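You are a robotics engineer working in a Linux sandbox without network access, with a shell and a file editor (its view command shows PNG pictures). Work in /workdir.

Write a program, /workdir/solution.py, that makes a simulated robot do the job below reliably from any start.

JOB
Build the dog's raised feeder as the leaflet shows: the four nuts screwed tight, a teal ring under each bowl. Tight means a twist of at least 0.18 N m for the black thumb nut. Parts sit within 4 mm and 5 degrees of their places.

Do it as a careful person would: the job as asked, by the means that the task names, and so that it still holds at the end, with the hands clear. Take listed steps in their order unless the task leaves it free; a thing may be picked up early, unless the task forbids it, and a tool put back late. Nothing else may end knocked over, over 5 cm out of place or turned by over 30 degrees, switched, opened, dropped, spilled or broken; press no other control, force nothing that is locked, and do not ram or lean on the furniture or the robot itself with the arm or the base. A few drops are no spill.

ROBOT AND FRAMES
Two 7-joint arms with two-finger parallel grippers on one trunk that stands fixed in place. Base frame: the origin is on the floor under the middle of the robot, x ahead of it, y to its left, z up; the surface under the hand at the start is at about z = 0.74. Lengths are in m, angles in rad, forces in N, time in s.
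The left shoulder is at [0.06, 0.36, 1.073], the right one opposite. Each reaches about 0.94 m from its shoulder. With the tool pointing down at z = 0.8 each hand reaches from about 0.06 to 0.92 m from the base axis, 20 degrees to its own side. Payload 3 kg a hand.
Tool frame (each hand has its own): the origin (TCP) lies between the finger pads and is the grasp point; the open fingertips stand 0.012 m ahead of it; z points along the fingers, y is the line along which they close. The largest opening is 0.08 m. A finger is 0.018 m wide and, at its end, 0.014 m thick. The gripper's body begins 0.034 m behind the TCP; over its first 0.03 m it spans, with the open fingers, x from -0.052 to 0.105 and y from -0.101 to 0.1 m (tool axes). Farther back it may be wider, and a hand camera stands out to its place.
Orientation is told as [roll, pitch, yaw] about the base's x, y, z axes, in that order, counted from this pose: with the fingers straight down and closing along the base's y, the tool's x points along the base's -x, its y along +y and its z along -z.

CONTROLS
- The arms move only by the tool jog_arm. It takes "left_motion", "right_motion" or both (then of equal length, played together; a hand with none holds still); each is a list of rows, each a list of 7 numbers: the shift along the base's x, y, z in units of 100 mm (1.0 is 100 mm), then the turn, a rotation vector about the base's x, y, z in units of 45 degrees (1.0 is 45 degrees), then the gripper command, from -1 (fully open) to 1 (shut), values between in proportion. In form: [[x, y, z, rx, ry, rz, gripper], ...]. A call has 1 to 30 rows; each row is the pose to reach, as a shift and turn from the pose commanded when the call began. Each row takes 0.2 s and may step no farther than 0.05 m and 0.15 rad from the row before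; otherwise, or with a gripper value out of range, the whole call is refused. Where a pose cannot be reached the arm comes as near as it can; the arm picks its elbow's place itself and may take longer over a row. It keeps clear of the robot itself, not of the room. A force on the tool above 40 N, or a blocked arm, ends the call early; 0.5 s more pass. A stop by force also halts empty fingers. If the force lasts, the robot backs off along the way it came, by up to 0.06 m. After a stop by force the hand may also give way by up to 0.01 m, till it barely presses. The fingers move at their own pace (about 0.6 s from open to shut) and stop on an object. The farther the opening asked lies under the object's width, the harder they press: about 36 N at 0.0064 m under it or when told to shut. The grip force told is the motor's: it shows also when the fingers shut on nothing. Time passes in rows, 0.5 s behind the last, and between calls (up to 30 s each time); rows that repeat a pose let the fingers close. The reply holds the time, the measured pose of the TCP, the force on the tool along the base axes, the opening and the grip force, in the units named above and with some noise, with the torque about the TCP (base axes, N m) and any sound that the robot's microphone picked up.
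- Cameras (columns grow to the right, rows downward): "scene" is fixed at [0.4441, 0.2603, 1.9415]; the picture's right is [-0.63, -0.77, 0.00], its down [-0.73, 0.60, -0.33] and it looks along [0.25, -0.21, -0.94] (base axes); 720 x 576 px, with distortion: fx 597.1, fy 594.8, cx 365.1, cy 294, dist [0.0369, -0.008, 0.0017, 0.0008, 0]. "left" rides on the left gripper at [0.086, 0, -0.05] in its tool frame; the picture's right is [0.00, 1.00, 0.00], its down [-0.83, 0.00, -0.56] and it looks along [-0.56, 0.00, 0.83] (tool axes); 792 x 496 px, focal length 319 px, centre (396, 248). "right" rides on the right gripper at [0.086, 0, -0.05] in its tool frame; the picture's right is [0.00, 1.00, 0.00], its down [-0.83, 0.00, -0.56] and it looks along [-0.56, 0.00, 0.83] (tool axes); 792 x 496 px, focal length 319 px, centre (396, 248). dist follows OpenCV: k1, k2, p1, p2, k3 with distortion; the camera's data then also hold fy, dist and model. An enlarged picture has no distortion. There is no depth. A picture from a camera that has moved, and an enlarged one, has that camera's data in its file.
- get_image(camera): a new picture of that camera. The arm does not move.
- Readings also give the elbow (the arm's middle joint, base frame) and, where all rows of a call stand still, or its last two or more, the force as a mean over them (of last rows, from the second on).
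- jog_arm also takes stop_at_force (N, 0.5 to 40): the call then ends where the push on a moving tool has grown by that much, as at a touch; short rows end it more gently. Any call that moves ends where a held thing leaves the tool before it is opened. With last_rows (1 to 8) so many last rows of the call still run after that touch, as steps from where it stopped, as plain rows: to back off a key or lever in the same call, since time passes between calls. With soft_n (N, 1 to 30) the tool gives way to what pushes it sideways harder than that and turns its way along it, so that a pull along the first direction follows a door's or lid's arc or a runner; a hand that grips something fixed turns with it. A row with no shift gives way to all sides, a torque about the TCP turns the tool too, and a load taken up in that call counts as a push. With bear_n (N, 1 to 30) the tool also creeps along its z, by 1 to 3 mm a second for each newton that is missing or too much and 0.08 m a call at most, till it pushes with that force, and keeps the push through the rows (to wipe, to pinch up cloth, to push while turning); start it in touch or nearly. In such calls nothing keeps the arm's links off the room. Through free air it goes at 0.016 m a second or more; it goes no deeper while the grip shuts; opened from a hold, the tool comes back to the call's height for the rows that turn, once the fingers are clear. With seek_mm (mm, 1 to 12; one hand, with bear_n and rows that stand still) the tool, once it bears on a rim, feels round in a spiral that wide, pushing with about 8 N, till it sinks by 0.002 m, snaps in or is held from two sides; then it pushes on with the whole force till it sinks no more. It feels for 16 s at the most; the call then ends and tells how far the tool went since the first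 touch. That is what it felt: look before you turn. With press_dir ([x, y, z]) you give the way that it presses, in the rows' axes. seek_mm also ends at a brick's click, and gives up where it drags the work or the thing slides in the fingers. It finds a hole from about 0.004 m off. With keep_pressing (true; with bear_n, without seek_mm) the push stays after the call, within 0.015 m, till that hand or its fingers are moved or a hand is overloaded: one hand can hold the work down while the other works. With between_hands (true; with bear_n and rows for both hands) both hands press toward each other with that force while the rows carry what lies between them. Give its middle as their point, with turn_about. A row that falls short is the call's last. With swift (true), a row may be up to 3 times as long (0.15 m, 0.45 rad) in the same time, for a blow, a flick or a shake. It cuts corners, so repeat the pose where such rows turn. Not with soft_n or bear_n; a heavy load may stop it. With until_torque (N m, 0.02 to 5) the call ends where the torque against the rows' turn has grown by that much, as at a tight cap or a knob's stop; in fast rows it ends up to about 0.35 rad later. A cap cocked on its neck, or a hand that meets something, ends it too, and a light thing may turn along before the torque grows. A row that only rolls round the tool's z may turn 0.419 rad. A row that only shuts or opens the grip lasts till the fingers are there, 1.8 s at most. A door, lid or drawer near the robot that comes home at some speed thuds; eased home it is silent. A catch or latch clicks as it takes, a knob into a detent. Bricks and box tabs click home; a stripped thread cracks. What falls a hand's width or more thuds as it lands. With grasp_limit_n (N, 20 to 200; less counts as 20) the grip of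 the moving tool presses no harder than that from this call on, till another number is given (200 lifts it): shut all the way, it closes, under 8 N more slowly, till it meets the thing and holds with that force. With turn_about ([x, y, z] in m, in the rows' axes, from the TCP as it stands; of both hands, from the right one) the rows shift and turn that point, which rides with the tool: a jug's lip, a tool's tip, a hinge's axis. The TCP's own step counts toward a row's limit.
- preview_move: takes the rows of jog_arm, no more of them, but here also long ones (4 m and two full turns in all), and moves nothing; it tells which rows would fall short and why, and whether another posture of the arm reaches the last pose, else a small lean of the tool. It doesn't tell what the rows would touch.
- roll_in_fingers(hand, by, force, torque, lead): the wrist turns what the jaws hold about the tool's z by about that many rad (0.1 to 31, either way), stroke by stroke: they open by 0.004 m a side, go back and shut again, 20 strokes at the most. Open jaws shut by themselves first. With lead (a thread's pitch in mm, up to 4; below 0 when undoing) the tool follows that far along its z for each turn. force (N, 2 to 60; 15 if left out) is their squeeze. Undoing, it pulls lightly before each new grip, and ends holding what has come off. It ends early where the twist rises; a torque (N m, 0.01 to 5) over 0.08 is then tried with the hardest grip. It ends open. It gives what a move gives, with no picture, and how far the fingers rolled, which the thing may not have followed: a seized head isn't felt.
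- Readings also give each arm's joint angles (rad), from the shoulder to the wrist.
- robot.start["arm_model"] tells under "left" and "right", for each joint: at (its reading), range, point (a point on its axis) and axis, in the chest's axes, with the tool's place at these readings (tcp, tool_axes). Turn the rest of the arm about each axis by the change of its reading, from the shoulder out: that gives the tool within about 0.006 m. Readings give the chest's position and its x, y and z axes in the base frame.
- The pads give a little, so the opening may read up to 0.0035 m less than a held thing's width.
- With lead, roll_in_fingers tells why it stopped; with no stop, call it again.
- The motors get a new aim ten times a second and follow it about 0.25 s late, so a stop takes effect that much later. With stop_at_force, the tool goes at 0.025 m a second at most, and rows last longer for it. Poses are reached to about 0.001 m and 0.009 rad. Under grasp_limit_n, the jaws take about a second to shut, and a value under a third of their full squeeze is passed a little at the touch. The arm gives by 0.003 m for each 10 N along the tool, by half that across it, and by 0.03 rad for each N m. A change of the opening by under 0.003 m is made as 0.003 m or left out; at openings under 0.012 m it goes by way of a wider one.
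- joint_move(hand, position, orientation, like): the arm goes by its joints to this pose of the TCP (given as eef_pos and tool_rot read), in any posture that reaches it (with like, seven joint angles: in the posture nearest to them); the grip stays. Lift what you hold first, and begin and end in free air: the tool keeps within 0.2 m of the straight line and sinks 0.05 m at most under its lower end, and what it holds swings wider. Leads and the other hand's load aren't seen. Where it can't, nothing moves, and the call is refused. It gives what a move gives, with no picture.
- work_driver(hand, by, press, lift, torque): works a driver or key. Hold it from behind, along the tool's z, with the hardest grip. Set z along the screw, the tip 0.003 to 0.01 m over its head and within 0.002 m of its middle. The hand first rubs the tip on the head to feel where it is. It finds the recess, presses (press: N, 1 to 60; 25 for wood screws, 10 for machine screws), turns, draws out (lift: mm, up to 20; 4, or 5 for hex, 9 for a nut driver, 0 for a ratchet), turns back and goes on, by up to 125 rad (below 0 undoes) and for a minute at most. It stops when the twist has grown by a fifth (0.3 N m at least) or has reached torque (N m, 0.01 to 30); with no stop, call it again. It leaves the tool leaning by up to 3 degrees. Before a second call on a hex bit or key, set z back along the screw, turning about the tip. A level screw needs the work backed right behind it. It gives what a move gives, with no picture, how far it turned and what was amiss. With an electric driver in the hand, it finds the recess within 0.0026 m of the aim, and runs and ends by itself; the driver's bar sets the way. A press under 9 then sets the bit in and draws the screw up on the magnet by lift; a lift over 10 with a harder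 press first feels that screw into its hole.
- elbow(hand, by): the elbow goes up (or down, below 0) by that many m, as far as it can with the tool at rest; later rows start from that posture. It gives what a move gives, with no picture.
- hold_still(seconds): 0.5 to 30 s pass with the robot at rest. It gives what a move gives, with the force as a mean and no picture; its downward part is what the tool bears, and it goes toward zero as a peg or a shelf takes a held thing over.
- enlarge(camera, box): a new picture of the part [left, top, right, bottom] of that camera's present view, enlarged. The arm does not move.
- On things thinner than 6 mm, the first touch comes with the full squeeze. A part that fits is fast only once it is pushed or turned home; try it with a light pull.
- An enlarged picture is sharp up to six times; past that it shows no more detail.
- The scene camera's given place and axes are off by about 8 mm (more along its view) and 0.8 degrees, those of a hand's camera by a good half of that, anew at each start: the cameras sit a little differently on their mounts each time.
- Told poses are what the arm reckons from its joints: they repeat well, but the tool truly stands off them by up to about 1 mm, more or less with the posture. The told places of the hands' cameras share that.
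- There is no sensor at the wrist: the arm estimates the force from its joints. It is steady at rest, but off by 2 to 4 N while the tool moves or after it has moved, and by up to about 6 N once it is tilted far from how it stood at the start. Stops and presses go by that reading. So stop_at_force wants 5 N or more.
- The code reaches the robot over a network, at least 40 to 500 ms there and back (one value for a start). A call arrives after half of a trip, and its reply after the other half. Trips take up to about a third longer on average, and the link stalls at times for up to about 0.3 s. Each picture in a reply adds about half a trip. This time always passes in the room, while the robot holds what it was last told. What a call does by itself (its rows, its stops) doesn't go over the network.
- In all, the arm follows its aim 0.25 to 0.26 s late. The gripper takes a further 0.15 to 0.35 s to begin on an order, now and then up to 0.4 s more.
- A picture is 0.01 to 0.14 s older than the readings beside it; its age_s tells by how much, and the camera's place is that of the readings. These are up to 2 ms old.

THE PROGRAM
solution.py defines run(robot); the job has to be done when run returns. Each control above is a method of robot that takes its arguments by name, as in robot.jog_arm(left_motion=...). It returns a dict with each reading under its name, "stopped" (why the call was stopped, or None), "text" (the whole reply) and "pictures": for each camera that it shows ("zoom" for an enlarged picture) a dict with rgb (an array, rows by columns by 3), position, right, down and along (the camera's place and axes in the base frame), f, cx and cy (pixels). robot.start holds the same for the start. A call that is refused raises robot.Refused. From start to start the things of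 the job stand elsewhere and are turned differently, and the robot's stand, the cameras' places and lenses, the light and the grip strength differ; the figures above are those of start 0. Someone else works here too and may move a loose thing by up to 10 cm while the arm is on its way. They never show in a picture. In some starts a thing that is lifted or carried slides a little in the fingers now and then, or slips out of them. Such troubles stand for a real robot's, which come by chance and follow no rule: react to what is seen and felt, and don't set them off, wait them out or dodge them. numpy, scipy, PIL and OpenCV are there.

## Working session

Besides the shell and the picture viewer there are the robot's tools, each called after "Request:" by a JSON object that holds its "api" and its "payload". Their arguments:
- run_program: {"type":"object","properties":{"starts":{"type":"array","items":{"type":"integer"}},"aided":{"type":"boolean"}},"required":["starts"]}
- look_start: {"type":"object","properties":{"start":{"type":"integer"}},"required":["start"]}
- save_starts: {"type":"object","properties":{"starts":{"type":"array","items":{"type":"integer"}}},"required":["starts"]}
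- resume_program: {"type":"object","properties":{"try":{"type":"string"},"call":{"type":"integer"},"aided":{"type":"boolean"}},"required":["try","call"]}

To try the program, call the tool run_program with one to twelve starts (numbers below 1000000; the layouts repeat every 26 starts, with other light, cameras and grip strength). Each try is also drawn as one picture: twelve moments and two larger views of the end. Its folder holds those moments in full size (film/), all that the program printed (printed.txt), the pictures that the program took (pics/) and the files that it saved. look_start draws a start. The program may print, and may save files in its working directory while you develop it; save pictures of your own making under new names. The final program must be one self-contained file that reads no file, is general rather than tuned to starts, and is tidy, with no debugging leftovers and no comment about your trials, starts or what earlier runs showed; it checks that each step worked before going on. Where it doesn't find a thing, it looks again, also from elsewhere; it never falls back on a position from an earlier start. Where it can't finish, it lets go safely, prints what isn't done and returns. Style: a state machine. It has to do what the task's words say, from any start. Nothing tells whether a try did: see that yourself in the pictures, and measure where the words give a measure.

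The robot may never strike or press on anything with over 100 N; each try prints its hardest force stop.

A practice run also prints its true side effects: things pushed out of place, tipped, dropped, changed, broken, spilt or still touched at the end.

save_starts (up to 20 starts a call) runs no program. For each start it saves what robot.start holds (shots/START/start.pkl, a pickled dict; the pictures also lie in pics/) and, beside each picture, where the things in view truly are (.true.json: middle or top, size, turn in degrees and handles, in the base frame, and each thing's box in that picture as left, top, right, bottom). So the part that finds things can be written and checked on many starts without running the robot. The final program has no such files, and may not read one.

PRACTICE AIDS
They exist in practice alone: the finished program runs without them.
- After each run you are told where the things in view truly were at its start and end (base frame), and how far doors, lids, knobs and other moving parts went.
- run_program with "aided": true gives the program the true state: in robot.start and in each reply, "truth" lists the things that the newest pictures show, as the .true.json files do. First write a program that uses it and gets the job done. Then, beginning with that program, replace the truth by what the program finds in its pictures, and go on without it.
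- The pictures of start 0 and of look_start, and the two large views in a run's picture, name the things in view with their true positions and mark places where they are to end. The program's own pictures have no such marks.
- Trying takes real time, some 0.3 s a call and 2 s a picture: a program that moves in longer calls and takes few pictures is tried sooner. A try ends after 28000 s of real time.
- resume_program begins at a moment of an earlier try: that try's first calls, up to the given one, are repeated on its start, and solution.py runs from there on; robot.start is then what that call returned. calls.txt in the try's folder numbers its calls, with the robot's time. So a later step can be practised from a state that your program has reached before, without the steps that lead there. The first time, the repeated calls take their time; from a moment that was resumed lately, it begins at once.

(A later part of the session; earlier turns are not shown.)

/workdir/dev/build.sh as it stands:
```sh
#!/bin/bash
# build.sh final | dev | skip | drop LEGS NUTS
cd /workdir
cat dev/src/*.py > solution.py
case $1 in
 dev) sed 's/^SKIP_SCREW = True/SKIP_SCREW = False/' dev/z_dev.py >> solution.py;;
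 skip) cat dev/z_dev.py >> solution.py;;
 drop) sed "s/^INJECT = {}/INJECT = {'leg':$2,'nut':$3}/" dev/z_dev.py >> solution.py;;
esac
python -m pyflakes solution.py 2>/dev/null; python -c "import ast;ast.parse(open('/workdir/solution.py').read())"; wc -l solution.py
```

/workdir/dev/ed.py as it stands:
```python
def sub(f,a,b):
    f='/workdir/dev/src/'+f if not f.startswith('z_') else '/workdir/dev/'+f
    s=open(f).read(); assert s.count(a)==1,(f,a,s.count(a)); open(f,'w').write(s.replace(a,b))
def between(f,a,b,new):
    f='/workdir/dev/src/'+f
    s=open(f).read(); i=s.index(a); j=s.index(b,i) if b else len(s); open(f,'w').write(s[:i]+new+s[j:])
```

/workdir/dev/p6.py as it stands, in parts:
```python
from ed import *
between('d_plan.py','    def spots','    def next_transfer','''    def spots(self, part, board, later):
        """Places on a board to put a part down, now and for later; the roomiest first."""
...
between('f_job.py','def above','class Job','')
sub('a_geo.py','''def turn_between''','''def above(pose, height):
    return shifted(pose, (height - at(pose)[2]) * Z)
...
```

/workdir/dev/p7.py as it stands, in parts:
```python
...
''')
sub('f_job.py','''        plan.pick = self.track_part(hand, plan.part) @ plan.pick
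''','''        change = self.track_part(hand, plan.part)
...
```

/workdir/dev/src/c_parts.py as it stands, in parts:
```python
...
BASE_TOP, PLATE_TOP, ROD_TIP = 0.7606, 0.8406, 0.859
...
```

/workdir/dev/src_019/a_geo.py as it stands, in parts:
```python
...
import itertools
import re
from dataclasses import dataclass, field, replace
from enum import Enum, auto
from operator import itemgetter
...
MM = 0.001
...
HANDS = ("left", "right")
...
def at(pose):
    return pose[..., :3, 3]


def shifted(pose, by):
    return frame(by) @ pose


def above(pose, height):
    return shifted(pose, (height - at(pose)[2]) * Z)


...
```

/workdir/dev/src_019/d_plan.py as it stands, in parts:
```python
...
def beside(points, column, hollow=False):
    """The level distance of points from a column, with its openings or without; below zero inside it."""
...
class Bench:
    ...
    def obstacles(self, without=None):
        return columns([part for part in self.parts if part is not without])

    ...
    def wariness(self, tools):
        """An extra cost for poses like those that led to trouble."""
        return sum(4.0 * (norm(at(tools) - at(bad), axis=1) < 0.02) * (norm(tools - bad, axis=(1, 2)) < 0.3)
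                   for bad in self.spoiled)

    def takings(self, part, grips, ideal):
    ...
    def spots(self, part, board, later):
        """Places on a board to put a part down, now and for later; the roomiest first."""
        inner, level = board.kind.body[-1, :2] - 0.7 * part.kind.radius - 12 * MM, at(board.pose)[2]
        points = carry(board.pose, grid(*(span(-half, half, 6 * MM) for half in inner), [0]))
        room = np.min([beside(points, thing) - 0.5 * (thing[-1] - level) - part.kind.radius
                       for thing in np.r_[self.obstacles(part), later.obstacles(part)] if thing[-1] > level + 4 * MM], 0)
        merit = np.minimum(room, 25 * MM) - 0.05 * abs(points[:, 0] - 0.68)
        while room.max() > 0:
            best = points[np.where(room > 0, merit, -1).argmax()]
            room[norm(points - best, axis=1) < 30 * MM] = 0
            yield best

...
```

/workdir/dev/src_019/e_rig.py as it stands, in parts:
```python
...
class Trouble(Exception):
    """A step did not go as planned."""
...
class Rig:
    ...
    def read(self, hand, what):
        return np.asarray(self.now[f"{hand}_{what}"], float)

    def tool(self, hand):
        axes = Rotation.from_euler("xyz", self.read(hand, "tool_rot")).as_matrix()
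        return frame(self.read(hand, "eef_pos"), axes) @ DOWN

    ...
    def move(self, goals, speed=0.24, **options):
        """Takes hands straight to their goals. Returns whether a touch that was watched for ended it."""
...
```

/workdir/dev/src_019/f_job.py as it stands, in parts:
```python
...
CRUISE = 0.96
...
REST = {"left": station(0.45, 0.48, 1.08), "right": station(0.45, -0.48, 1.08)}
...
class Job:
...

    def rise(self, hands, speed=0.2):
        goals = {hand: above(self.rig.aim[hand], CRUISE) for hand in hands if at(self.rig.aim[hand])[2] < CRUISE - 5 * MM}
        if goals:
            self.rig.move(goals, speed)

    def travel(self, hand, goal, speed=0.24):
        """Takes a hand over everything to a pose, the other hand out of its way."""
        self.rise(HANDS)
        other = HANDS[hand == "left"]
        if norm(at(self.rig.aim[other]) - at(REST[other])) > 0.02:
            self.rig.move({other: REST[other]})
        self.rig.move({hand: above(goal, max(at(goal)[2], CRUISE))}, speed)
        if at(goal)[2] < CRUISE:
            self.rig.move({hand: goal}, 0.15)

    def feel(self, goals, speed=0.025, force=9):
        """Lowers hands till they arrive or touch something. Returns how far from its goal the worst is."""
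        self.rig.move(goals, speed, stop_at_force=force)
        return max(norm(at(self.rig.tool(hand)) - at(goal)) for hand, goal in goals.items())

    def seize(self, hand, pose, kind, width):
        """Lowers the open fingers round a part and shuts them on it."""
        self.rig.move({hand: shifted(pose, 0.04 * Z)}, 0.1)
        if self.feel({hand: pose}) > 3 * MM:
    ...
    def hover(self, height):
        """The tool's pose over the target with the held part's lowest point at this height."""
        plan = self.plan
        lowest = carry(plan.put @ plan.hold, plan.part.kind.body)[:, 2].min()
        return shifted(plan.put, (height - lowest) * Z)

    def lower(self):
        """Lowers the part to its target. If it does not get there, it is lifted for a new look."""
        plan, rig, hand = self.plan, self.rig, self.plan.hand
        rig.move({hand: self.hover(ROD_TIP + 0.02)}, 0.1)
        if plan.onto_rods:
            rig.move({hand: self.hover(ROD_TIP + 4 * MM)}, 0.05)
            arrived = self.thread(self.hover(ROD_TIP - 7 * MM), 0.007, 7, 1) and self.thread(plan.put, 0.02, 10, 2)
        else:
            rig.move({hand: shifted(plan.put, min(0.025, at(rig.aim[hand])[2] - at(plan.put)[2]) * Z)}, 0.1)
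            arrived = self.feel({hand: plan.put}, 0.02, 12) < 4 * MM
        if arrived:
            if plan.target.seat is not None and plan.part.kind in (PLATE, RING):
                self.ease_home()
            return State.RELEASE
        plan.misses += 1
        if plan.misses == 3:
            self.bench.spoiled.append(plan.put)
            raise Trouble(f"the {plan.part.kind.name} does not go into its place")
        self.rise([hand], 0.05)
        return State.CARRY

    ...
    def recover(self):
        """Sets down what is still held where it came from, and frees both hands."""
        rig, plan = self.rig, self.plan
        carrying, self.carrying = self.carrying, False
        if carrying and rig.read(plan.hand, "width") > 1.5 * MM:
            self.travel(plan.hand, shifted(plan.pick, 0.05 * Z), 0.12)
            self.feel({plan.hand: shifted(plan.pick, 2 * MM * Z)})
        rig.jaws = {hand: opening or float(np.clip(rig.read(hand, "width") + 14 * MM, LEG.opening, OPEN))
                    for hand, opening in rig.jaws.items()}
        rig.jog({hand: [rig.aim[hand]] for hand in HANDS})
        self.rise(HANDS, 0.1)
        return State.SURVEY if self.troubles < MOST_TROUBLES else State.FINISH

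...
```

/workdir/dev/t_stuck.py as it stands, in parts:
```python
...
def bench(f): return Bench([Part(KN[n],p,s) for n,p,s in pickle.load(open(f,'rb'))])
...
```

```bash
cd /workdir/dev; grep -n -B6 -A8 "missed the nut" ../runs/019_start144/log.txt | grep -v "seated" | cut -c1-380; grep -n "ring\|feel short" ../runs/018_start124/log.txt | cut -c1-220 | tail -32
```

```text
78-   frame 0.99 moved [0. 0. 0.] 0.00 err [ 0.6 -0.8 -0. ] tilt 0/0.0 dyaw 0.0
79-   eased top c208 z -0.1 [-2.  -0.3  3.3] [-0.01 -0.16  0.08]
80-   frame 0.53 moved [-0.9 -0.   0. ] -0.00 err [-0.2 -0.8 -0.4] tilt 0/0.0 dyaw 0.0
82-FETCH t398 c211 right nut [ 0.772 -0.307  0.758] -> 3 [ 0.796 -0.077  0.858] cost 2.1 tilt 5
83-   part nut score 0.95 moved [ 0.2 -0.4  0. ] err [ 1.2 -0.3  0. ] tilt 0/0.0
84:TROUBLE fetch the fingers missed the nut t416 c219
85-RECOVER t416 c219
86-SURVEY t420 c221
87-   found 8 BA(726,83,761) l0(655,243,796) l1(795,243,796) l2(656,-77,796) l3(796,-77,796) TO0(726,83,841) b(873,-198,772) b(898,-442,770,L10) r(700,-416,756) r(669,-211,756) PA(813,434,748) BO(796,-276,748) n(693,349,758) n(607,316,750) n(752,358,758) n(802,-351,758) 
88-   odd: [] 
89-   true: []
90-FETCH t434 c233 left nut [0.752 0.358 0.758] -> 0 [0.655 0.243 0.858] cost 2.5 tilt 0
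91-   part nut score 0.96 moved [0.2 0.5 0. ] err [ 0.8 -0.6  0. ] tilt 0/0.0
92-   DROPPED at [0.692 0.286 0.959]
16:   feel short 48.5
26:   feel short 48.6
50:   feel short 68.1
59:   feel short 6.5
132:FETCH t1318 c354 left ring [ 0.663 -0.097  0.756] -> 0 [0.705 0.257 0.836] cost 2.9 tilt 0
133:   part ring score 0.95 moved [ 2.8 -0.6 -0.5] err [-1.2 -0.9  0.5] tilt 0/0.1
134:   hold ring 0.72 moved [-0.5 -0.3  0.9] rot [-0.2 -0.2  0.2] err [-1.7 -0.5 -0.5] tilt 0/0.1 | planned err [-2.  -0.   0.4] tilt 0/0.3
136:   eased ring c368 z 6.6 [-2.   0.8 -0.4] [ 0.07 -0.17  0.04]
138:   seated ring True 0.92 0.97 [-0.5 -1.  -0.2] err [-1.4 -1.  -0.4] tilt 0/0.3
139:FETCH t1348 c371 right ring [ 0.664 -0.253  0.756] -> 1 [0.703 0.101 0.836] cost 2.9 tilt 0
140:   part ring score 0.90 moved [ 0.1  0.2 -1.1] err [-2.9  0.1 -0.1] tilt 0/0.3
141:   hold ring 0.72 moved [1.2 0.8 1.8] rot [-0.   0.   0.4] err [-3.4 -0.3 -2.1] tilt 0/0.3 | planned err [-2.1  0.4 -0.2] tilt 0/0.3
143:   feel short 4.1
144:   hold ring 0.69 moved [0.1 0.1 0. ] rot [-0.2 -0.1  0. ] err [-3.3 -0.4 -1.8] tilt 0/0.2 | planned err [-3.1 -0.3 -1.7] tilt 0/0.1
146:   feel short 4.4
147:   hold ring 0.71 moved [ 0.1  0.2 -0.2] rot [-0.2  0.3  0. ] err [-3.7 -0.4 -1.2] tilt 0/0.6 | planned err [-3.4 -0.4 -1.4] tilt 0/0.3
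149:   feel short 4.8
150:TROUBLE lower the ring does not go into its place t1396 c399
153:   seated ring True 0.84 0.97 [ 2.9 -1.5  0.5] err [-1.3 -1.4  0.3] tilt 0/0.4
155:FETCH t1424 c417 right ring [ 0.66  -0.253  0.756] -> 1 [0.7   0.101 0.836] cost 3.0 tilt 0
156:   part ring score 0.92 moved [ 0.4 -0.  -1. ] err [-2.7  0.4 -0. ] tilt 0/0.2
157:   hold ring 0.74 moved [1.3 0.6 2.3] rot [ 0.1 -0.6  0.5] err [-2.2 -0.6 -1.6] tilt 0/0.6 | planned err [-1.4  0.6  0.7] tilt 0/0.1
159:   feel short 4.1
160:   hold ring 0.8 moved [ 0.8  0.4 -0.7] rot [-0.5  0.4  0.2] err [-3.  -1.1 -1.4] tilt 0/0.5 | planned err [-2.5 -0.4 -2. ] tilt 0/0.2
162:   feel short 5.2
163:   hold ring 0.82 moved [ 0.4  0.6 -0.4] rot [-0.5  0.5  0.1] err [-3.9 -1.  -1. ] tilt 0/0.8 | planned err [-3.2 -0.7 -1.3] tilt 0/0.1
165:   eased ring c447 z 6.9 [0.8 0.3 1.2] [ 0.12 -0.25 -0.15]
167:   seated ring True 0.97 0.98 [-0.7  2.1 -1.1] err [-2.9 -0.1 -1.3] tilt 0/0.5
```

```bash
cd /workdir/dev; export OMP_NUM_THREADS=1 OPENBLAS_NUM_THREADS=1; python - <<'E'
from ed import *
between('f_job.py','    def rise(self','    def feel(self','''    def rise(self, hands, speed=0.2):
        low = [hand for hand in hands if at(self.rig.aim[hand])[2] < CRUISE - 5 * MM]
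        if low:
            self.rig.move({hand: above(self.rig.aim[hand], CRUISE) for hand in low}, speed)

    def go(self, hand, goal, speed):
        """Takes a hand straight to a pose, and checks that the arm has got there."""
        self.rig.move({hand: goal}, speed)
        if norm(at(self.rig.tool(hand)) - at(goal)) > 6 * MM:
            self.bench.spoiled.append(goal)
            raise Trouble(f"the {hand} arm does not reach its pose")

    def travel(self, hand, goal, speed=0.24):
        """Takes a hand over everything to a pose, the other hand out of its way."""
        self.rise(HANDS)
        other = HANDS[hand == "left"]
        if norm(at(self.rig.aim[other]) - at(REST[other])) > 0.02:
            self.rig.move({other: REST[other]})
        self.go(hand, above(goal, max(at(goal)[2], CRUISE)), speed)
        if at(goal)[2] < CRUISE:
            self.go(hand, goal, 0.15)

''')
sub('f_job.py','''        rig.move({hand: self.hover(ROD_TIP + 0.02)}, 0.1)
''','''        self.go(hand, self.hover(ROD_TIP + 0.02), 0.1)
''')
sub('f_job.py','0.02, 12) < 4 * MM','0.02, 12) < (4 + 2 * plan.misses) * MM')
sub('f_job.py','''        rig, plan = self.rig, self.plan
        carrying, self.carrying = self.carrying, False
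        if carrying and rig.read(plan.hand, "width") > 1.5 * MM:
            self.travel(plan.hand, shifted(plan.pick, 0.05 * Z), 0.12)
            self.feel({plan.hand: shifted(plan.pick, 2 * MM * Z)})
''','''        def holding():
            return carrying and rig.read(plan.hand, "width") > 1.5 * MM

        rig, plan = self.rig, self.plan
        carrying, self.carrying = self.carrying, False
        if holding():
            with suppress(Trouble):
                self.travel(plan.hand, shifted(plan.pick, 0.05 * Z), 0.12)
        if holding():
            self.feel({plan.hand: above(rig.aim[plan.hand], at(plan.pick)[2] + 2 * MM)})
''')
sub('a_geo.py','import re\n','import re\nfrom contextlib import suppress\n')
sub('d_plan.py','''        """An extra cost for poses like those that led to trouble."""
        return sum(4.0 * (norm(at(tools) - at(bad), axis=1) < 0.02) * (norm(tools - bad, axis=(1, 2)) < 0.3)
                   for bad in self.spoiled)
''','''        """An extra cost for poses like those that led to trouble, at whatever height."""
        misfits = (tools - bad for bad in self.spoiled)
        return sum(4.0 * (norm(at(misfit)[:, :2], axis=1) < 0.02) * (norm(misfit[:, :3, :3], axis=(1, 2)) < 0.3)
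                   for misfit in misfits)
''')
E
./build.sh final; awk 'length>120{print FILENAME":"FNR": "length}' src/*.py; cat fake.py | head -70
```

```text
1690 solution.py
src/d_plan.py:320: 121
# a kinematic stand-in: exercises the state machine's branches with the real pictures' plumbing but stubbed fits
import sys,glob,random
src=''.join(open(f).read() for f in sorted(glob.glob('/workdir/dev/src/*.py')))
exec(src)
import core
seed=int(sys.argv[1]); P_BAD=float(sys.argv[2]) if len(sys.argv)>2 else 0.0; rnd=random.Random(seed)
K={k.name:k for k in (BASE,PLATE,LEG,NUT,RING,BOWL,PARTS_BOARD,BOWL_BOARD)}
W=[Part(K[p.kind.name],p.pose) for p in core.world(seed)]
bad=lambda k=1:rnd.random()<P_BAD*k
class R:
    class Refused(Exception): pass
    def __init__(s):
        s.T={'left':station(.49,.18,1.03),'right':station(.65,-.22,1.05)}; s.w=dict(left=.08,right=.08); s.start=s.reply(); s.n=0
    def reply(s,stopped=None,**pics):
        r=dict(stopped=stopped,text=stopped or '',pictures=pics)
        for h,T in s.T.items():
            r[h+'_eef_pos']=at(T).tolist(); r[h+'_tool_rot']=Rotation.from_matrix((T@DOWN)[:3,:3]).as_euler('xyz').tolist(); r[h+'_width']=s.w[h]
            r[h+'_joint angles']=[0]*7; r[h+'_contact_force']=[0,0,0]; r[h+'_torque']=[0,0,0]; r[h+'_gripper_force']=0
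        return r
    def pic(s,h):
        E=s.T[h]@MOUNT; return dict(rgb=np.random.randint(0,255,(124,198,3),np.uint8),position=at(E),right=E[:3,0],down=E[:3,1],along=E[:3,2],f=80,cx=99,cy=62)
    def get_image(s,camera): return s.reply(**{camera:s.pic(camera)})
    def enlarge(s,camera,box): assert all(type(b) is int for b in box); return s.reply(zoom=s.pic(camera))
    def hold_still(s,seconds): return s.reply()
    def jog_arm(s,left_motion=None,right_motion=None,**o):
        s.n+=1; stop=None; cut=1
        if 'stop_at_force' in o and bad(3): stop,cut='the force on the tool changed by as much as was asked',0.3
        elif JOB.carrying and bad(.3): stop,cut='the held thing left the tool',0.5; s.w[JOB.plan.hand]=0.0
        elif bad(.1): stop,cut='force',0.5
        elif bad(.05): raise s.Refused('no')
        for h,m in (('left',left_motion),('right',right_motion)):
            if m is None: continue
            assert 1<=len(m)<=30 and all(type(v) is float for r in m for v in r); m=np.array(m); prev=np.eye(4)
            for r in m:
                p=frame(r[:3]*.1)@turn(r[3:6]*45*DEG); assert norm(at(p)-at(prev))<=.05 and norm(turn_between(prev,p))<=.15 and abs(r[6])<=1,(r,); prev=p
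            r=m[-1]; s.T[h]=frame(at(s.T[h])+cut*r[:3]*.1)@turn(cut*r[3:6]*45*DEG)@frame(axes=s.T[h][:3,:3])
            if 'seek_mm' in o and not bad(5): s.T[h]=shifted(s.T[h],-0.011*Z)
            ask=(1-r[6])*.04
            if ask>0: s.w[h]=ask
            elif s.w[h]>0.03: s.w[h]=0.0 if bad() else JOB.plan.part.kind.jaws(JOB.plan.hold)[0] if JOB.plan else 0.007 if SEQ[-1]=='DRA' else 0.027
        return s.reply(stop)
    def roll_in_fingers(s,hand,**o): return s.reply(rnd.choice([None,None,'the twist at the wrist rose to the torque asked for']+['other','it turns too hard, or the strokes slip, at about 0.36 N m']*bad(3)))
    def joint_move(s,hand,position,orientation,like):
        if bad(3): raise s.Refused('no way')
        s.T[hand]=frame(position,Rotation.from_euler('xyz',orientation).as_matrix())@DOWN; return s.reply()
def stub(name,result):
    f=globals()[name]
    def g(*a,**k):
        if rnd.random()<0.15: f(*a,**k)
        return result(*a,**k)
    globals()[name]=g
_fit=fit
stub('find_mount',lambda v,w,m=None:(MOUNT,0.2 if bad(5) else 0.9))
stub('fit',lambda shape,pose,*a:(pose,0.1 if bad(.1) else 0.9))
stub('settle',lambda kind,pose,*a,**k:(pose,0.1 if bad() else 0.9))
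stub('find_hold',lambda kind,hold,*a:hold)
stub('find_seated',lambda kind,seat,v:not bad())
stub('find_rod',lambda tip,v:None if bad(.3) else tip+0.0001)
recognise=lambda known,views:Bench(list(known.parts or W),known.spoiled)
for st in State:
    def w(f,n):
        def g(j): SEQ.append(n); return f(j)
        return g
    setattr(Job,st.name.lower(),w(getattr(Job,st.name.lower()),st.name[:3]))
SEQ=[]; r=R(); JOB=Job(r); JOB.run(); print(seed,'calls',r.n,'troubles',JOB.troubles,JOB.undone(),{k:SEQ.count(k) for k in dict.fromkeys(SEQ)})
```

```bash
cd /workdir/dev; export OMP_NUM_THREADS=1 OPENBLAS_NUM_THREADS=1; python - <<'E'
from ed import *
sub('d_plan.py','''        room = np.min([beside(points, thing) - 0.5 * (thing[-1] - level) - part.kind.radius
                       for thing in np.r_[self.obstacles(part), later.obstacles(part)] if thing[-1] > level + 4 * MM], 0)
''','''        things = np.r_[self.obstacles(part), later.obstacles(part)]
        room = np.min([beside(points, thing) - 0.5 * (thing[-1] - level) - part.kind.radius
                       for thing in things if thing[-1] > level + 4 * MM], 0)
''')
E
./build.sh final; (python fake.py 0 | tail -2 & python fake.py 13 0.04 | tail -12; wait) | cut -c1-250; timeout 500 python t_rec.py | cut -c1-120
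```

```text
1691 solution.py
tighten: the nut stopped -2 mm over its place at 0.0 N m
0 calls 314 troubles 1 [] {'CAL': 1, 'SUR': 3, 'DEC': 25, 'FET': 15, 'CAR': 15, 'LOW': 15, 'REL': 15, 'DRA': 1, 'TIG': 7, 'REC': 1, 'FIN': 1}
lower: the held thing left the tool
fetch: the hand did not get to the nut
lower: the held thing left the tool
tighten: the hand did not get to the nut
tighten: the hand did not get to the nut
tighten: the hand did not get to the nut
tighten: the nut stopped 10 mm over its place at 0.0 N m
tighten: the nut stopped -2 mm over its place at 0.0 N m
fetch: the fingers missed the ring
survey: no
lower: the held thing left the tool
13 calls 504 troubles 15 [] {'CAL': 1, 'SUR': 16, 'DEC': 36, 'FET': 20, 'CAR': 20, 'LOW': 20, 'REL': 13, 'REC': 15, 'DRA': 1, 'TIG': 13, 'FIN': 1}
011_start31 20s 2s 16 1 1 2 2 1 1 4 1 | 16 1 1 2 2 1 1 4 1
011_start37 20s 2s 16 1 1 1 2 0 2 3 2 | 16 1 1 1 2 0 2 3 2
011_start40 17s 2s 16 2 2 4 2 2 3 3 3 | 16 2 2 2 2 2 3 3 3
011_start46 18s 2s 16 2 1 3 2 1 3 4 2 | 16 2 1 4 2 1 1 4 2
013_start53 23s 2s 16 1 1 1 1 1 0 1 1 | 16 1 1 1 1 0 0 1 1
013_start55 26s 2s 16 4 1 4 3 1 2 6 5 | 16 4 1 4 3 1 2 6 5
013_start57 25s 2s 16 1 1 2 2 0 0 2 2 | 16 1 1 2 2 0 0 2 2
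013_start58 25s 2s 16 1 0 1 2 0 1 2 2 | 16 1 1 1 2 0 1 2 2
013_start60 23s 2s 16 2 1 3 3 1 2 2 3 | 16 2 1 3 3 1 2 2 3
013_start64 26s 2s 16 1 1 2 2 1 2 1 2 | 16 1 1 2 2 1 2 1 2
013_start66 26s 2s 16 2 1 3 2 1 2 3 2 | 16 2 1 3 2 1 1 3 2
013_start71 26s 2s 16 2 3 3 3 2 3 4 3 | 16 2 3 3 3 2 3 4 3
013_start72 25s 2s 16 1 1 1 1 1 1 3 2 | 16 1 1 2 1 1 1 3 2
013_start73 25s 2s 16 2 0 3 2 0 2 1 1 | 16 2 0 3 2 0 2 1 1
013_start75 26s 2s 16 1 1 2 2 1 1 3 1 | 16 1 1 2 2 1 1 3 1
013_start77 24s 2s 16 1 1 1 2 1 1 1 2 | 16 1 1 1 2 1 1 2 2
```

Request:
{"api": "run_program", "payload": {"starts": [158,160,165,166,169,171,172,174,178,180], "aided": false}}

```text
start 158: the program ran to its end; ended at 1465 s after 410 calls; force stops 0; side effects: none; picture: runs/022_start158/film.png
truly, at the start (base frame, m): feeder base middle [0.765, 0.035, 0.8], turned -90.0 degrees; feeder top middle [0.763, 0.433, 0.767], turned 0.0 degrees; white leg middle [0.903, 0.3, 0.783], turned 180.0 degrees; white leg middle [0.621, 0.184, 0.775], turned 66.0 degrees; white leg middle [0.589, 0.118, 0.775], turned 95.0 degrees; white leg middle [0.596, 0.304, 0.783], turned 68.0 degrees; teal ring middle [0.671, -0.264, 0.755], turned 87.0 degrees; small steel bowl middle [0.872, -0.271, 0.772], turned -110.0 degrees; teal ring middle [0.637, -0.438, 0.755], turned 167.0 degrees; small steel bowl middle [0.879, -0.496, 0.772], turned 154.0 degrees; black thumb nut middle [0.609, 0.066, 0.75], turned 35.0 degrees; black thumb nut middle [0.605, 0.006, 0.75], turned -175.0 degrees; black thumb nut middle [0.643, 0.3, 0.758], turned 180.0 degrees; black thumb nut middle [0.709, 0.305, 0.758], turned -109.0 degrees; grey bowl board middle [0.745, -0.346, 0.744], turned -93.0 degrees
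truly, at the end (base frame, m): feeder base middle [0.739, 0.039, 0.8], turned -90.0 degrees; feeder top middle [0.739, 0.04, 0.836], turned 90.0 degrees; white leg middle [0.81, 0.2, 0.796], turned 160.0 degrees; white leg middle [0.809, -0.121, 0.796], turned 37.0 degrees; white leg middle [0.669, -0.121, 0.796], turned 75.0 degrees; white leg middle [0.668, 0.199, 0.796], turned 57.0 degrees; teal ring middle [0.76, 0.122, 0.848], turned 100.0 degrees; small steel bowl middle [0.872, -0.271, 0.772], turned -110.0 degrees; teal ring middle [0.74, -0.037, 0.836], turned -163.0 degrees; small steel bowl middle [0.879, -0.496, 0.772], turned 154.0 degrees; black thumb nut middle [0.81, -0.121, 0.851], turned 37.0 degrees; black thumb nut middle [0.67, -0.121, 0.851], turned 133.0 degrees; black thumb nut middle [0.669, 0.199, 0.851], turned 162.0 degrees; black thumb nut middle [0.809, 0.199, 0.851], turned -118.0 degrees
fetch: stopped in row 5 (right hand): the held thing left the tool; the commanded pose is now the measured one
carry: stopped in row 4 (right hand): the held thing left the tool; the commanded pose is now the measured one
Not found: 1 ring(s)
Not done: 1 ring(s) not in place
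Not done: 2 bowl(s) not in place

start 160: the program ran to its end; ended at 1605 s after 457 calls; force stops 0; side effects: none; picture: runs/022_start160/film.png
truly, at the start (base frame, m): feeder base middle [0.765, 0.085, 0.8], turned -90.0 degrees; feeder top middle [0.746, 0.489, 0.767], turned -2.0 degrees; white leg middle [0.882, 0.352, 0.783], turned 178.0 degrees; white leg middle [0.809, 0.349, 0.783], turned -19.0 degrees; white leg middle [0.93, 0.24, 0.775], turned -92.0 degrees; white leg middle [0.651, 0.37, 0.783], turned -93.0 degrees; teal ring middle [0.667, -0.197, 0.755], turned 90.0 degrees; small steel bowl middle [0.823, -0.197, 0.772], turned 90.0 degrees; teal ring middle [0.667, -0.353, 0.755], turned 90.0 degrees; small steel bowl middle [0.87, -0.405, 0.772], turned -140.0 degrees; black thumb nut middle [0.629, 0.138, 0.75], turned -156.0 degrees; black thumb nut middle [0.635, -0.021, 0.75], turned -143.0 degrees; black thumb nut middle [0.621, 0.219, 0.75], turned 65.0 degrees; black thumb nut middle [0.56, 0.241, 0.75], turned 114.0 degrees; grey bowl board middle [0.745, -0.275, 0.744], turned -90.0 degrees; grey parts board middle [0.745, 0.441, 0.751], turned -2.0 degrees
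truly, at the end (base frame, m): feeder base middle [0.719, 0.086, 0.8], turned -90.0 degrees; feeder top middle [0.719, 0.087, 0.836], turned 90.0 degrees; white leg middle [0.79, 0.245, 0.796], turned 170.0 degrees; white leg middle [0.648, -0.074, 0.796], turned -53.0 degrees; white leg middle [0.788, -0.075, 0.796], turned -115.0 degrees; teal ring middle [0.718, 0.164, 0.836], turned 120.0 degrees; small steel bowl middle [0.718, 0.165, 0.822], turned 110.0 degrees; teal ring middle [0.717, 0.009, 0.836], turned 111.0 degrees; small steel bowl middle [0.717, 0.008, 0.822], turned -112.0 degrees; black thumb nut middle [0.791, 0.245, 0.851], turned 155.0 degrees; black thumb nut middle [0.648, -0.074, 0.851], turned -154.0 degrees; black thumb nut middle [0.651, 0.246, 0.851], turned 41.0 degrees; black thumb nut middle [0.788, -0.075, 0.851], turned 98.0 degrees; grey parts board middle [0.745, 0.441, 0.751], turned -2.0 degrees

start 165: the program ran to its end; ended at 1470 s after 465 calls; force stops 0; side effects: none; picture: runs/022_start165/film.png
truly, at the start (base frame, m): feeder base middle [0.765, 0.085, 0.8], turned -90.0 degrees; feeder top middle [0.754, 0.494, 0.767], turned 3.0 degrees; white leg middle [0.899, 0.368, 0.783], turned -177.0 degrees; white leg middle [0.856, 0.331, 0.783], turned -177.0 degrees; white leg middle [0.626, 0.235, 0.775], turned 16.0 degrees; white leg middle [0.766, 0.327, 0.783], turned -177.0 degrees; teal ring middle [0.642, -0.214, 0.755], turned -17.0 degrees; small steel bowl middle [0.823, -0.197, 0.772], turned 90.0 degrees; teal ring middle [0.655, -0.413, 0.755], turned 76.0 degrees; small steel bowl middle [0.896, -0.351, 0.772], turned -4.0 degrees; black thumb nut middle [0.578, 0.339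, 0.758], turned -140.0 degrees; black thumb nut middle [0.623, 0.09, 0.75], turned 2.0 degrees; black thumb nut middle [0.57, 0.11, 0.75], turned -52.0 degrees; black thumb nut middle [0.572, 0.253, 0.75], turned -145.0 degrees; grey bowl board middle [0.745, -0.275, 0.744], turned -90.0 degrees; grey parts board middle [0.756, 0.446, 0.751], turned 3.0 degrees
truly, at the end (base frame, m): feeder base middle [0.725, 0.08, 0.8], turned -89.0 degrees; feeder top middle [0.725, 0.08, 0.836], turned 91.0 degrees; white leg middle [0.794, 0.241, 0.796], turned 170.0 degrees; white leg middle [0.657, -0.08, 0.796], turned 115.0 degrees; white leg middle [0.798, -0.078, 0.796], turned -15.0 degrees; white leg middle [0.653, 0.24, 0.796], turned 172.0 degrees; teal ring middle [0.723, 0.157, 0.836], turned 12.0 degrees; small steel bowl middle [0.728, 0.003, 0.822], turned 83.0 degrees; teal ring middle [0.727, 0.002, 0.836], turned 98.0 degrees; small steel bowl middle [0.725, 0.157, 0.822], turned 40.0 degrees; black thumb nut middle [0.653, 0.24, 0.851], turned -170.0 degrees; black thumb nut middle [0.658, -0.08, 0.851], turned 2.0 degrees; black thumb nut middle [0.798, -0.079, 0.851], turned -61.0 degrees; black thumb nut middle [0.793, 0.241, 0.851], turned -153.0 degrees
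fetch: stopped in row 5 (left hand): the held thing left the tool; the commanded pose is now the measured one
fetch: stopped in row 5 (left hand): the held thing left the tool; the commanded pose is now the measured one

start 166: the program ran to its end; ended at 1588 s after 470 calls; force stops 0; side effects: none; picture: runs/022_start166/film.png
truly, at the start (base frame, m): feeder base middle [0.765, 0.085, 0.8], turned -90.0 degrees; feeder top middle [0.753, 0.497, 0.767], turned 4.0 degrees; white leg middle [0.902, 0.375, 0.783], turned -176.0 degrees; white leg middle [0.86, 0.337, 0.783], turned -176.0 degrees; white leg middle [0.937, 0.32, 0.783], turned 156.0 degrees; white leg middle [0.622, 0.258, 0.775], turned 156.0 degrees; teal ring middle [0.665, -0.206, 0.755], turned 91.0 degrees; small steel bowl middle [0.854, -0.2, 0.772], turned -88.0 degrees; teal ring middle [0.608, -0.4, 0.754], turned 136.0 degrees; small steel bowl middle [0.829, -0.418, 0.772], turned 176.0 degrees; black thumb nut middle [0.672, 0.369, 0.758], turned -1.0 degrees; black thumb nut middle [0.587, 0.099, 0.75], turned 97.0 degrees; black thumb nut middle [0.604, 0.365, 0.758], turned -115.0 degrees; black thumb nut middle [0.629, 0.172, 0.75], turned 116.0 degrees; grey bowl board middle [0.744, -0.283, 0.744], turned -89.0 degrees
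truly, at the end (base frame, m): feeder base middle [0.722, 0.084, 0.8], turned -91.0 degrees; feeder top middle [0.721, 0.085, 0.836], turned 89.0 degrees; white leg middle [0.796, 0.242, 0.796], turned 173.0 degrees; white leg middle [0.648, -0.075, 0.796], turned 124.0 degrees; white leg middle [0.789, -0.078, 0.796], turned 135.0 degrees; teal ring middle [0.724, 0.164, 0.836], turned 125.0 degrees; small steel bowl middle [0.725, 0.166, 0.822], turned -60.0 degrees; teal ring middle [0.719, 0.007, 0.836], turned -164.0 degrees; small steel bowl middle [0.718, 0.007, 0.822], turned -154.0 degrees; black thumb nut middle [0.795, 0.242, 0.851], turned -23.0 degrees; black thumb nut middle [0.788, -0.078, 0.851], turned 101.0 degrees; black thumb nut middle [0.655, 0.245, 0.851], turned -104.0 degrees; black thumb nut middle [0.648, -0.075, 0.851], turned 83.0 degrees
fetch: stopped in row 6 (right hand): the held thing left the tool; the commanded pose is now the measured one
fetch: stopped in row 6 (left hand): the held thing left the tool; the commanded pose is now the measured one

start 169: the program ran to its end; ended at 1372 s after 404 calls; force stops 0; side effects: none; picture: runs/022_start169/film.png
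truly, at the start (base frame, m): feeder base middle [0.765, 0.085, 0.8], turned -90.0 degrees; feeder top middle [0.763, 0.483, 0.767], turned 0.0 degrees; white leg middle [0.903, 0.35, 0.783], turned 180.0 degrees; white leg middle [0.706, 0.346, 0.783], turned 131.0 degrees; white leg middle [0.813, 0.35, 0.783], turned 180.0 degrees; white leg middle [0.63, 0.232, 0.775], turned 135.0 degrees; teal ring middle [0.63, -0.216, 0.755], turned 149.0 degrees; small steel bowl middle [0.823, -0.197, 0.772], turned 90.0 degrees; teal ring middle [0.648, -0.4, 0.755], turned -91.0 degrees; small steel bowl middle [0.852, -0.394, 0.772], turned 161.0 degrees; black thumb nut middle [0.56, 0.075, 0.75], turned -34.0 degrees; black thumb nut middle [0.652, 0.355, 0.758], turned -148.0 degrees; black thumb nut middle [0.597, 0.169, 0.75], turned -41.0 degrees; black thumb nut middle [0.558, 0.355, 0.75], turned 136.0 degrees; grey bowl board middle [0.745, -0.275, 0.744], turned -90.0 degrees; grey parts board middle [0.763, 0.435, 0.751], turned 0.0 degrees
truly, at the end (base frame, m): feeder base middle [0.723, 0.079, 0.8], turned -90.0 degrees; feeder top middle [0.722, 0.079, 0.836], turned 90.0 degrees; white leg middle [0.792, 0.24, 0.796], turned 161.0 degrees; white leg middle [0.654, -0.082, 0.796], turned 146.0 degrees; white leg middle [0.794, -0.08, 0.796], turned 105.0 degrees; teal ring middle [0.721, 0.157, 0.836], turned 178.0 degrees; small steel bowl middle [0.72, 0.156, 0.822], turned 99.0 degrees; teal ring middle [0.722, 0.0, 0.836], turned -62.0 degrees; small steel bowl middle [0.722, 0.0, 0.822], turned 179.0 degrees; black thumb nut middle [0.791, 0.239, 0.851], turned -51.0 degrees; black thumb nut middle [0.654, -0.081, 0.851], turned 164.0 degrees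; black thumb nut middle [0.794, -0.081, 0.851], turned -32.0 degrees; black thumb nut middle [0.652, 0.239, 0.851], turned 108.0 degrees

start 171: the program ran to its end; ended at 1529 s after 445 calls; force stops 1, the hardest at 46 N; side effects: none; picture: runs/022_start171/film.png
truly, at the start (base frame, m): feeder base middle [0.765, 0.085, 0.8], turned -90.0 degrees; feeder top middle [0.763, 0.483, 0.767], turned 0.0 degrees; white leg middle [0.903, 0.35, 0.783], turned 180.0 degrees; white leg middle [0.582, 0.17, 0.775], turned -37.0 degrees; white leg middle [0.932, 0.302, 0.783], turned -173.0 degrees; white leg middle [0.62, 0.115, 0.775], turned 21.0 degrees; teal ring middle [0.667, -0.197, 0.755], turned 90.0 degrees; small steel bowl middle [0.823, -0.197, 0.772], turned 90.0 degrees; teal ring middle [0.631, -0.371, 0.755], turned -7.0 degrees; small steel bowl middle [0.862, -0.416, 0.772], turned -61.0 degrees; black thumb nut middle [0.723, 0.35, 0.758], turned 180.0 degrees; black thumb nut middle [0.557, 0.325, 0.75], turned -145.0 degrees; black thumb nut middle [0.643, 0.35, 0.758], turned 180.0 degrees; black thumb nut middle [0.591, 0.238, 0.75], turned -153.0 degrees; grey bowl board middle [0.745, -0.275, 0.744], turned -90.0 degrees; grey parts board middle [0.763, 0.435, 0.751], turned 0.0 degrees
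truly, at the end (base frame, m): feeder base middle [0.722, 0.086, 0.8], turned -89.0 degrees; feeder top middle [0.723, 0.086, 0.836], turned 91.0 degrees; white leg middle [0.791, 0.247, 0.796], turned 175.0 degrees; white leg middle [0.649, 0.245, 0.796], turned -26.0 degrees; white leg middle [0.654, -0.075, 0.796], turned 155.0 degrees; white leg middle [0.796, -0.073, 0.796], turned 2.0 degrees; teal ring middle [0.724, 0.164, 0.836], turned 126.0 degrees; small steel bowl middle [0.722, 0.164, 0.822], turned 111.0 degrees; teal ring middle [0.723, 0.008, 0.836], turned 24.0 degrees; small steel bowl middle [0.724, 0.007, 0.822], turned -38.0 degrees; black thumb nut middle [0.79, 0.247, 0.851], turned -179.0 degrees; black thumb nut middle [0.795, -0.073, 0.851], turned -178.0 degrees; black thumb nut middle [0.655, -0.075, 0.851], turned 130.0 degrees; black thumb nut middle [0.65, 0.245, 0.851], turned 173.0 degrees
fetch: stopped in row 6 (left hand): the held thing left the tool; the commanded pose is now the measured one

start 172: the program ran to its end; ended at 1509 s after 458 calls; force stops 0; side effects: none; picture: runs/022_start172/film.png
truly, at the start (base frame, m): feeder base middle [0.765, 0.135, 0.8], turned -90.0 degrees; feeder top middle [0.763, 0.533, 0.767], turned 0.0 degrees; white leg middle [0.903, 0.4, 0.783], turned 180.0 degrees; white leg middle [0.943, 0.294, 0.775], turned -29.0 degrees; white leg middle [0.611, 0.269, 0.775], turned 30.0 degrees; white leg middle [0.768, 0.365, 0.783], turned 180.0 degrees; teal ring middle [0.62, -0.184, 0.755], turned -170.0 degrees; small steel bowl middle [0.874, -0.144, 0.772], turned -98.0 degrees; teal ring middle [0.621, -0.386, 0.753], turned 164.0 degrees; small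 steel bowl middle [0.824, -0.346, 0.772], turned 54.0 degrees; black thumb nut middle [0.642, 0.124, 0.75], turned -8.0 degrees; black thumb nut middle [0.557, 0.381, 0.75], turned -62.0 degrees; black thumb nut middle [0.626, 0.193, 0.75], turned -92.0 degrees; black thumb nut middle [0.572, 0.106, 0.75], turned 69.0 degrees; grey bowl board middle [0.745, -0.225, 0.744], turned -90.0 degrees; grey parts board middle [0.763, 0.485, 0.751], turned 0.0 degrees
truly, at the end (base frame, m): feeder base middle [0.704, 0.135, 0.8], turned -91.0 degrees; feeder top middle [0.703, 0.136, 0.836], turned 89.0 degrees; white leg middle [0.771, -0.025, 0.796], turned -50.0 degrees; white leg middle [0.631, -0.024, 0.796], turned 149.0 degrees; teal ring middle [0.705, 0.214, 0.836], turned -130.0 degrees; small steel bowl middle [0.705, 0.214, 0.822], turned -69.0 degrees; teal ring middle [0.702, 0.056, 0.836], turned -152.0 degrees; small steel bowl middle [0.702, 0.056, 0.822], turned 82.0 degrees; black thumb nut middle [0.631, -0.024, 0.851], turned 4.0 degrees; black thumb nut middle [0.637, 0.296, 0.851], turned -130.0 degrees; black thumb nut middle [0.777, 0.294, 0.851], turned -164.0 degrees; black thumb nut middle [0.771, -0.026, 0.851], turned 70.0 degrees

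start 174: the program ran to its end; ended at 1429 s after 460 calls; force stops 0; side effects: none; picture: runs/022_start174/film.png
truly, at the start (base frame, m): feeder base middle [0.765, 0.035, 0.8], turned -90.0 degrees; feeder top middle [0.766, 0.447, 0.767], turned 0.0 degrees; white leg middle [0.906, 0.314, 0.783], turned 180.0 degrees; white leg middle [0.948, 0.281, 0.783], turned -103.0 degrees; white leg middle [0.816, 0.314, 0.783], turned 180.0 degrees; white leg middle [0.751, 0.306, 0.783], turned 75.0 degrees; teal ring middle [0.667, -0.247, 0.755], turned 90.0 degrees; small steel bowl middle [0.823, -0.247, 0.772], turned 90.0 degrees; teal ring middle [0.667, -0.403, 0.755], turned 90.0 degrees; small steel bowl middle [0.83, -0.435, 0.772], turned -94.0 degrees; black thumb nut middle [0.595, 0.185, 0.75], turned 167.0 degrees; black thumb nut middle [0.624, 0.046, 0.75], turned -87.0 degrees; black thumb nut middle [0.632, 0.113, 0.75], turned -89.0 degrees; black thumb nut middle [0.579, 0.138, 0.75], turned -176.0 degrees; grey bowl board middle [0.745, -0.325, 0.744], turned -90.0 degrees; grey parts board middle [0.766, 0.399, 0.751], turned 0.0 degrees
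truly, at the end (base frame, m): feeder base middle [0.746, 0.026, 0.8], turned -91.0 degrees; feeder top middle [0.746, 0.026, 0.836], turned 89.0 degrees; white leg middle [0.673, -0.132, 0.796], turned 149.0 degrees; white leg middle [0.813, -0.136, 0.796], turned -124.0 degrees; white leg middle [0.679, 0.187, 0.796], turned 169.0 degrees; white leg middle [0.82, 0.184, 0.796], turned 61.0 degrees; teal ring middle [0.749, 0.105, 0.836], turned 119.0 degrees; small steel bowl middle [0.749, 0.103, 0.822], turned 98.0 degrees; teal ring middle [0.746, -0.053, 0.836], turned 117.0 degrees; small steel bowl middle [0.746, -0.054, 0.822], turned -60.0 degrees; black thumb nut middle [0.813, -0.135, 0.851], turned 140.0 degrees; black thumb nut middle [0.82, 0.185, 0.851], turned -87.0 degrees; black thumb nut middle [0.68, 0.188, 0.851], turned 161.0 degrees; black thumb nut middle [0.673, -0.132, 0.851], turned 151.0 degrees
fetch: the fingers missed the nut

start 178: the program ran to its end; ended at 1534 s after 461 calls; force stops 0; side effects: none; picture: runs/022_start178/film.png
truly, at the start (base frame, m): feeder base middle [0.765, 0.085, 0.8], turned -90.0 degrees; feeder top middle [0.763, 0.483, 0.767], turned 0.0 degrees; white leg middle [0.915, 0.36, 0.783], turned 19.0 degrees; white leg middle [0.74, 0.349, 0.783], turned -105.0 degrees; white leg middle [0.813, 0.35, 0.783], turned 180.0 degrees; white leg middle [0.933, 0.301, 0.783], turned 56.0 degrees; teal ring middle [0.667, -0.197, 0.755], turned 90.0 degrees; small steel bowl middle [0.831, -0.262, 0.772], turned -1.0 degrees; teal ring middle [0.65, -0.384, 0.755], turned 6.0 degrees; small steel bowl middle [0.832, -0.44, 0.771], turned -69.0 degrees; black thumb nut middle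 [0.637, 0.091, 0.75], turned 107.0 degrees; black thumb nut middle [0.607, 0.156, 0.75], turned 50.0 degrees; black thumb nut middle [0.643, 0.35, 0.758], turned 180.0 degrees; black thumb nut middle [0.601, 0.247, 0.75], turned -174.0 degrees; grey bowl board middle [0.745, -0.275, 0.744], turned -90.0 degrees; grey parts board middle [0.763, 0.435, 0.751], turned 0.0 degrees
truly, at the end (base frame, m): feeder base middle [0.722, 0.085, 0.8], turned -90.0 degrees; feeder top middle [0.722, 0.086, 0.836], turned 91.0 degrees; white leg middle [0.791, 0.246, 0.796], turned 9.0 degrees; white leg middle [0.653, -0.076, 0.796], turned 150.0 degrees; white leg middle [0.794, -0.074, 0.796], turned 38.0 degrees; teal ring middle [0.722, 0.164, 0.836], turned 122.0 degrees; small steel bowl middle [0.724, 0.006, 0.822], turned 19.0 degrees; teal ring middle [0.723, 0.007, 0.836], turned 35.0 degrees; small steel bowl middle [0.723, 0.165, 0.822], turned 6.0 degrees; black thumb nut middle [0.791, 0.246, 0.851], turned 102.0 degrees; black thumb nut middle [0.653, -0.075, 0.851], turned 41.0 degrees; black thumb nut middle [0.651, 0.245, 0.851], turned 139.0 degrees; black thumb nut middle [0.793, -0.074, 0.851], turned -171.0 degrees

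start 180: the program ran to its end; ended at 1724 s after 512 calls; force stops 0; side effects: none; picture: runs/022_start180/film.png
truly, at the start (base frame, m): feeder base middle [0.765, 0.085, 0.8], turned -90.0 degrees; feeder top middle [0.774, 0.498, 0.767], turned -2.0 degrees; white leg middle [0.908, 0.36, 0.783], turned 178.0 degrees; white leg middle [0.843, 0.351, 0.783], turned -5.0 degrees; white leg middle [0.944, 0.225, 0.775], turned -131.0 degrees; white leg middle [0.772, 0.33, 0.783], turned 178.0 degrees; teal ring middle [0.667, -0.197, 0.755], turned 90.0 degrees; small steel bowl middle [0.85, -0.194, 0.772], turned -6.0 degrees; teal ring middle [0.605, -0.413, 0.753], turned -81.0 degrees; small steel bowl middle [0.812, -0.405, 0.772], turned 44.0 degrees; black thumb nut middle [0.618, 0.076, 0.75], turned 46.0 degrees; black thumb nut middle [0.563, 0.099, 0.75], turned 61.0 degrees; black thumb nut middle [0.614, 0.211, 0.75], turned -99.0 degrees; black thumb nut middle [0.626, 0.36, 0.758], turned -155.0 degrees; grey bowl board middle [0.745, -0.275, 0.744], turned -90.0 degrees; grey parts board middle [0.772, 0.45, 0.751], turned -2.0 degrees
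truly, at the end (base frame, m): feeder base middle [0.719, 0.091, 0.8], turned -91.0 degrees; feeder top middle [0.719, 0.092, 0.836], turned -91.0 degrees; white leg middle [0.791, 0.249, 0.796], turned 160.0 degrees; white leg middle [0.645, -0.067, 0.796], turned -36.0 degrees; white leg middle [0.786, -0.07, 0.796], turned -160.0 degrees; teal ring middle [0.72, 0.169, 0.836], turned 120.0 degrees; small steel bowl middle [0.722, 0.17, 0.822], turned 15.0 degrees; teal ring middle [0.717, 0.015, 0.836], turned -22.0 degrees; small steel bowl middle [0.718, 0.014, 0.822], turned 75.0 degrees; black thumb nut middle [0.792, 0.249, 0.851], turned 34.0 degrees; black thumb nut middle [0.652, 0.252, 0.851], turned 39.0 degrees; black thumb nut middle [0.785, -0.071, 0.851], turned -141.0 degrees; black thumb nut middle [0.645, -0.068, 0.851], turned 151.0 degrees
lower: the top does not go into its place
release: the nut does not sit in its place
```

```bash
cd /workdir/runs; cp /workdir/solution.py /workdir/dev/final_022.py; cp -r /workdir/dev/src /workdir/dev/src_022; ls 022_start158 022_start158/film; ls 022_start158/pics | tail -40 | tr '\n' ' '; tail -5 022_start171/calls.txt; cat 022_start171/printed.txt
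```

```text
022_start158:
calls.txt
film
film.png
pics
printed.txt
solution.py

022_start158/film:
00_0s.png
01_50s.png
02_90s.png
03_115s.png
04_147s.png
05_213s.png
06_271s.png
07_502s.png
08_696s.png
09_932s.png
10_1367s.png
11_1465s.png
429_left.json 429_left.png 430_right.json 430_right.png 432_left.json 432_left.png 433_right.json 433_right.png 435_left.json 435_left.png 436_right.json 436_right.png 438_left.json 438_left.png 439_right.json 439_right.png 441_left.json 441_left.png 442_right.json 442_right.png 444_left.json 444_left.png 445_right.json 445_right.png 447_left.json 447_left.png 448_right.json 448_right.png 451_left.json 451_left.png 452_right.json 452_right.png 454_left.json 454_left.png 455_right.json 455_right.png 457_left.json 457_left.png 458_right.json 458_right.png 441 1521.5 s get_image
442 1523.4 s jog_arm
443 1523.5 s get_image
444 1523.7 s get_image
445 1528.9 s jog_arm
fetch: stopped in row 6 (left hand): the held thing left the tool; the commanded pose is now the measured one
```

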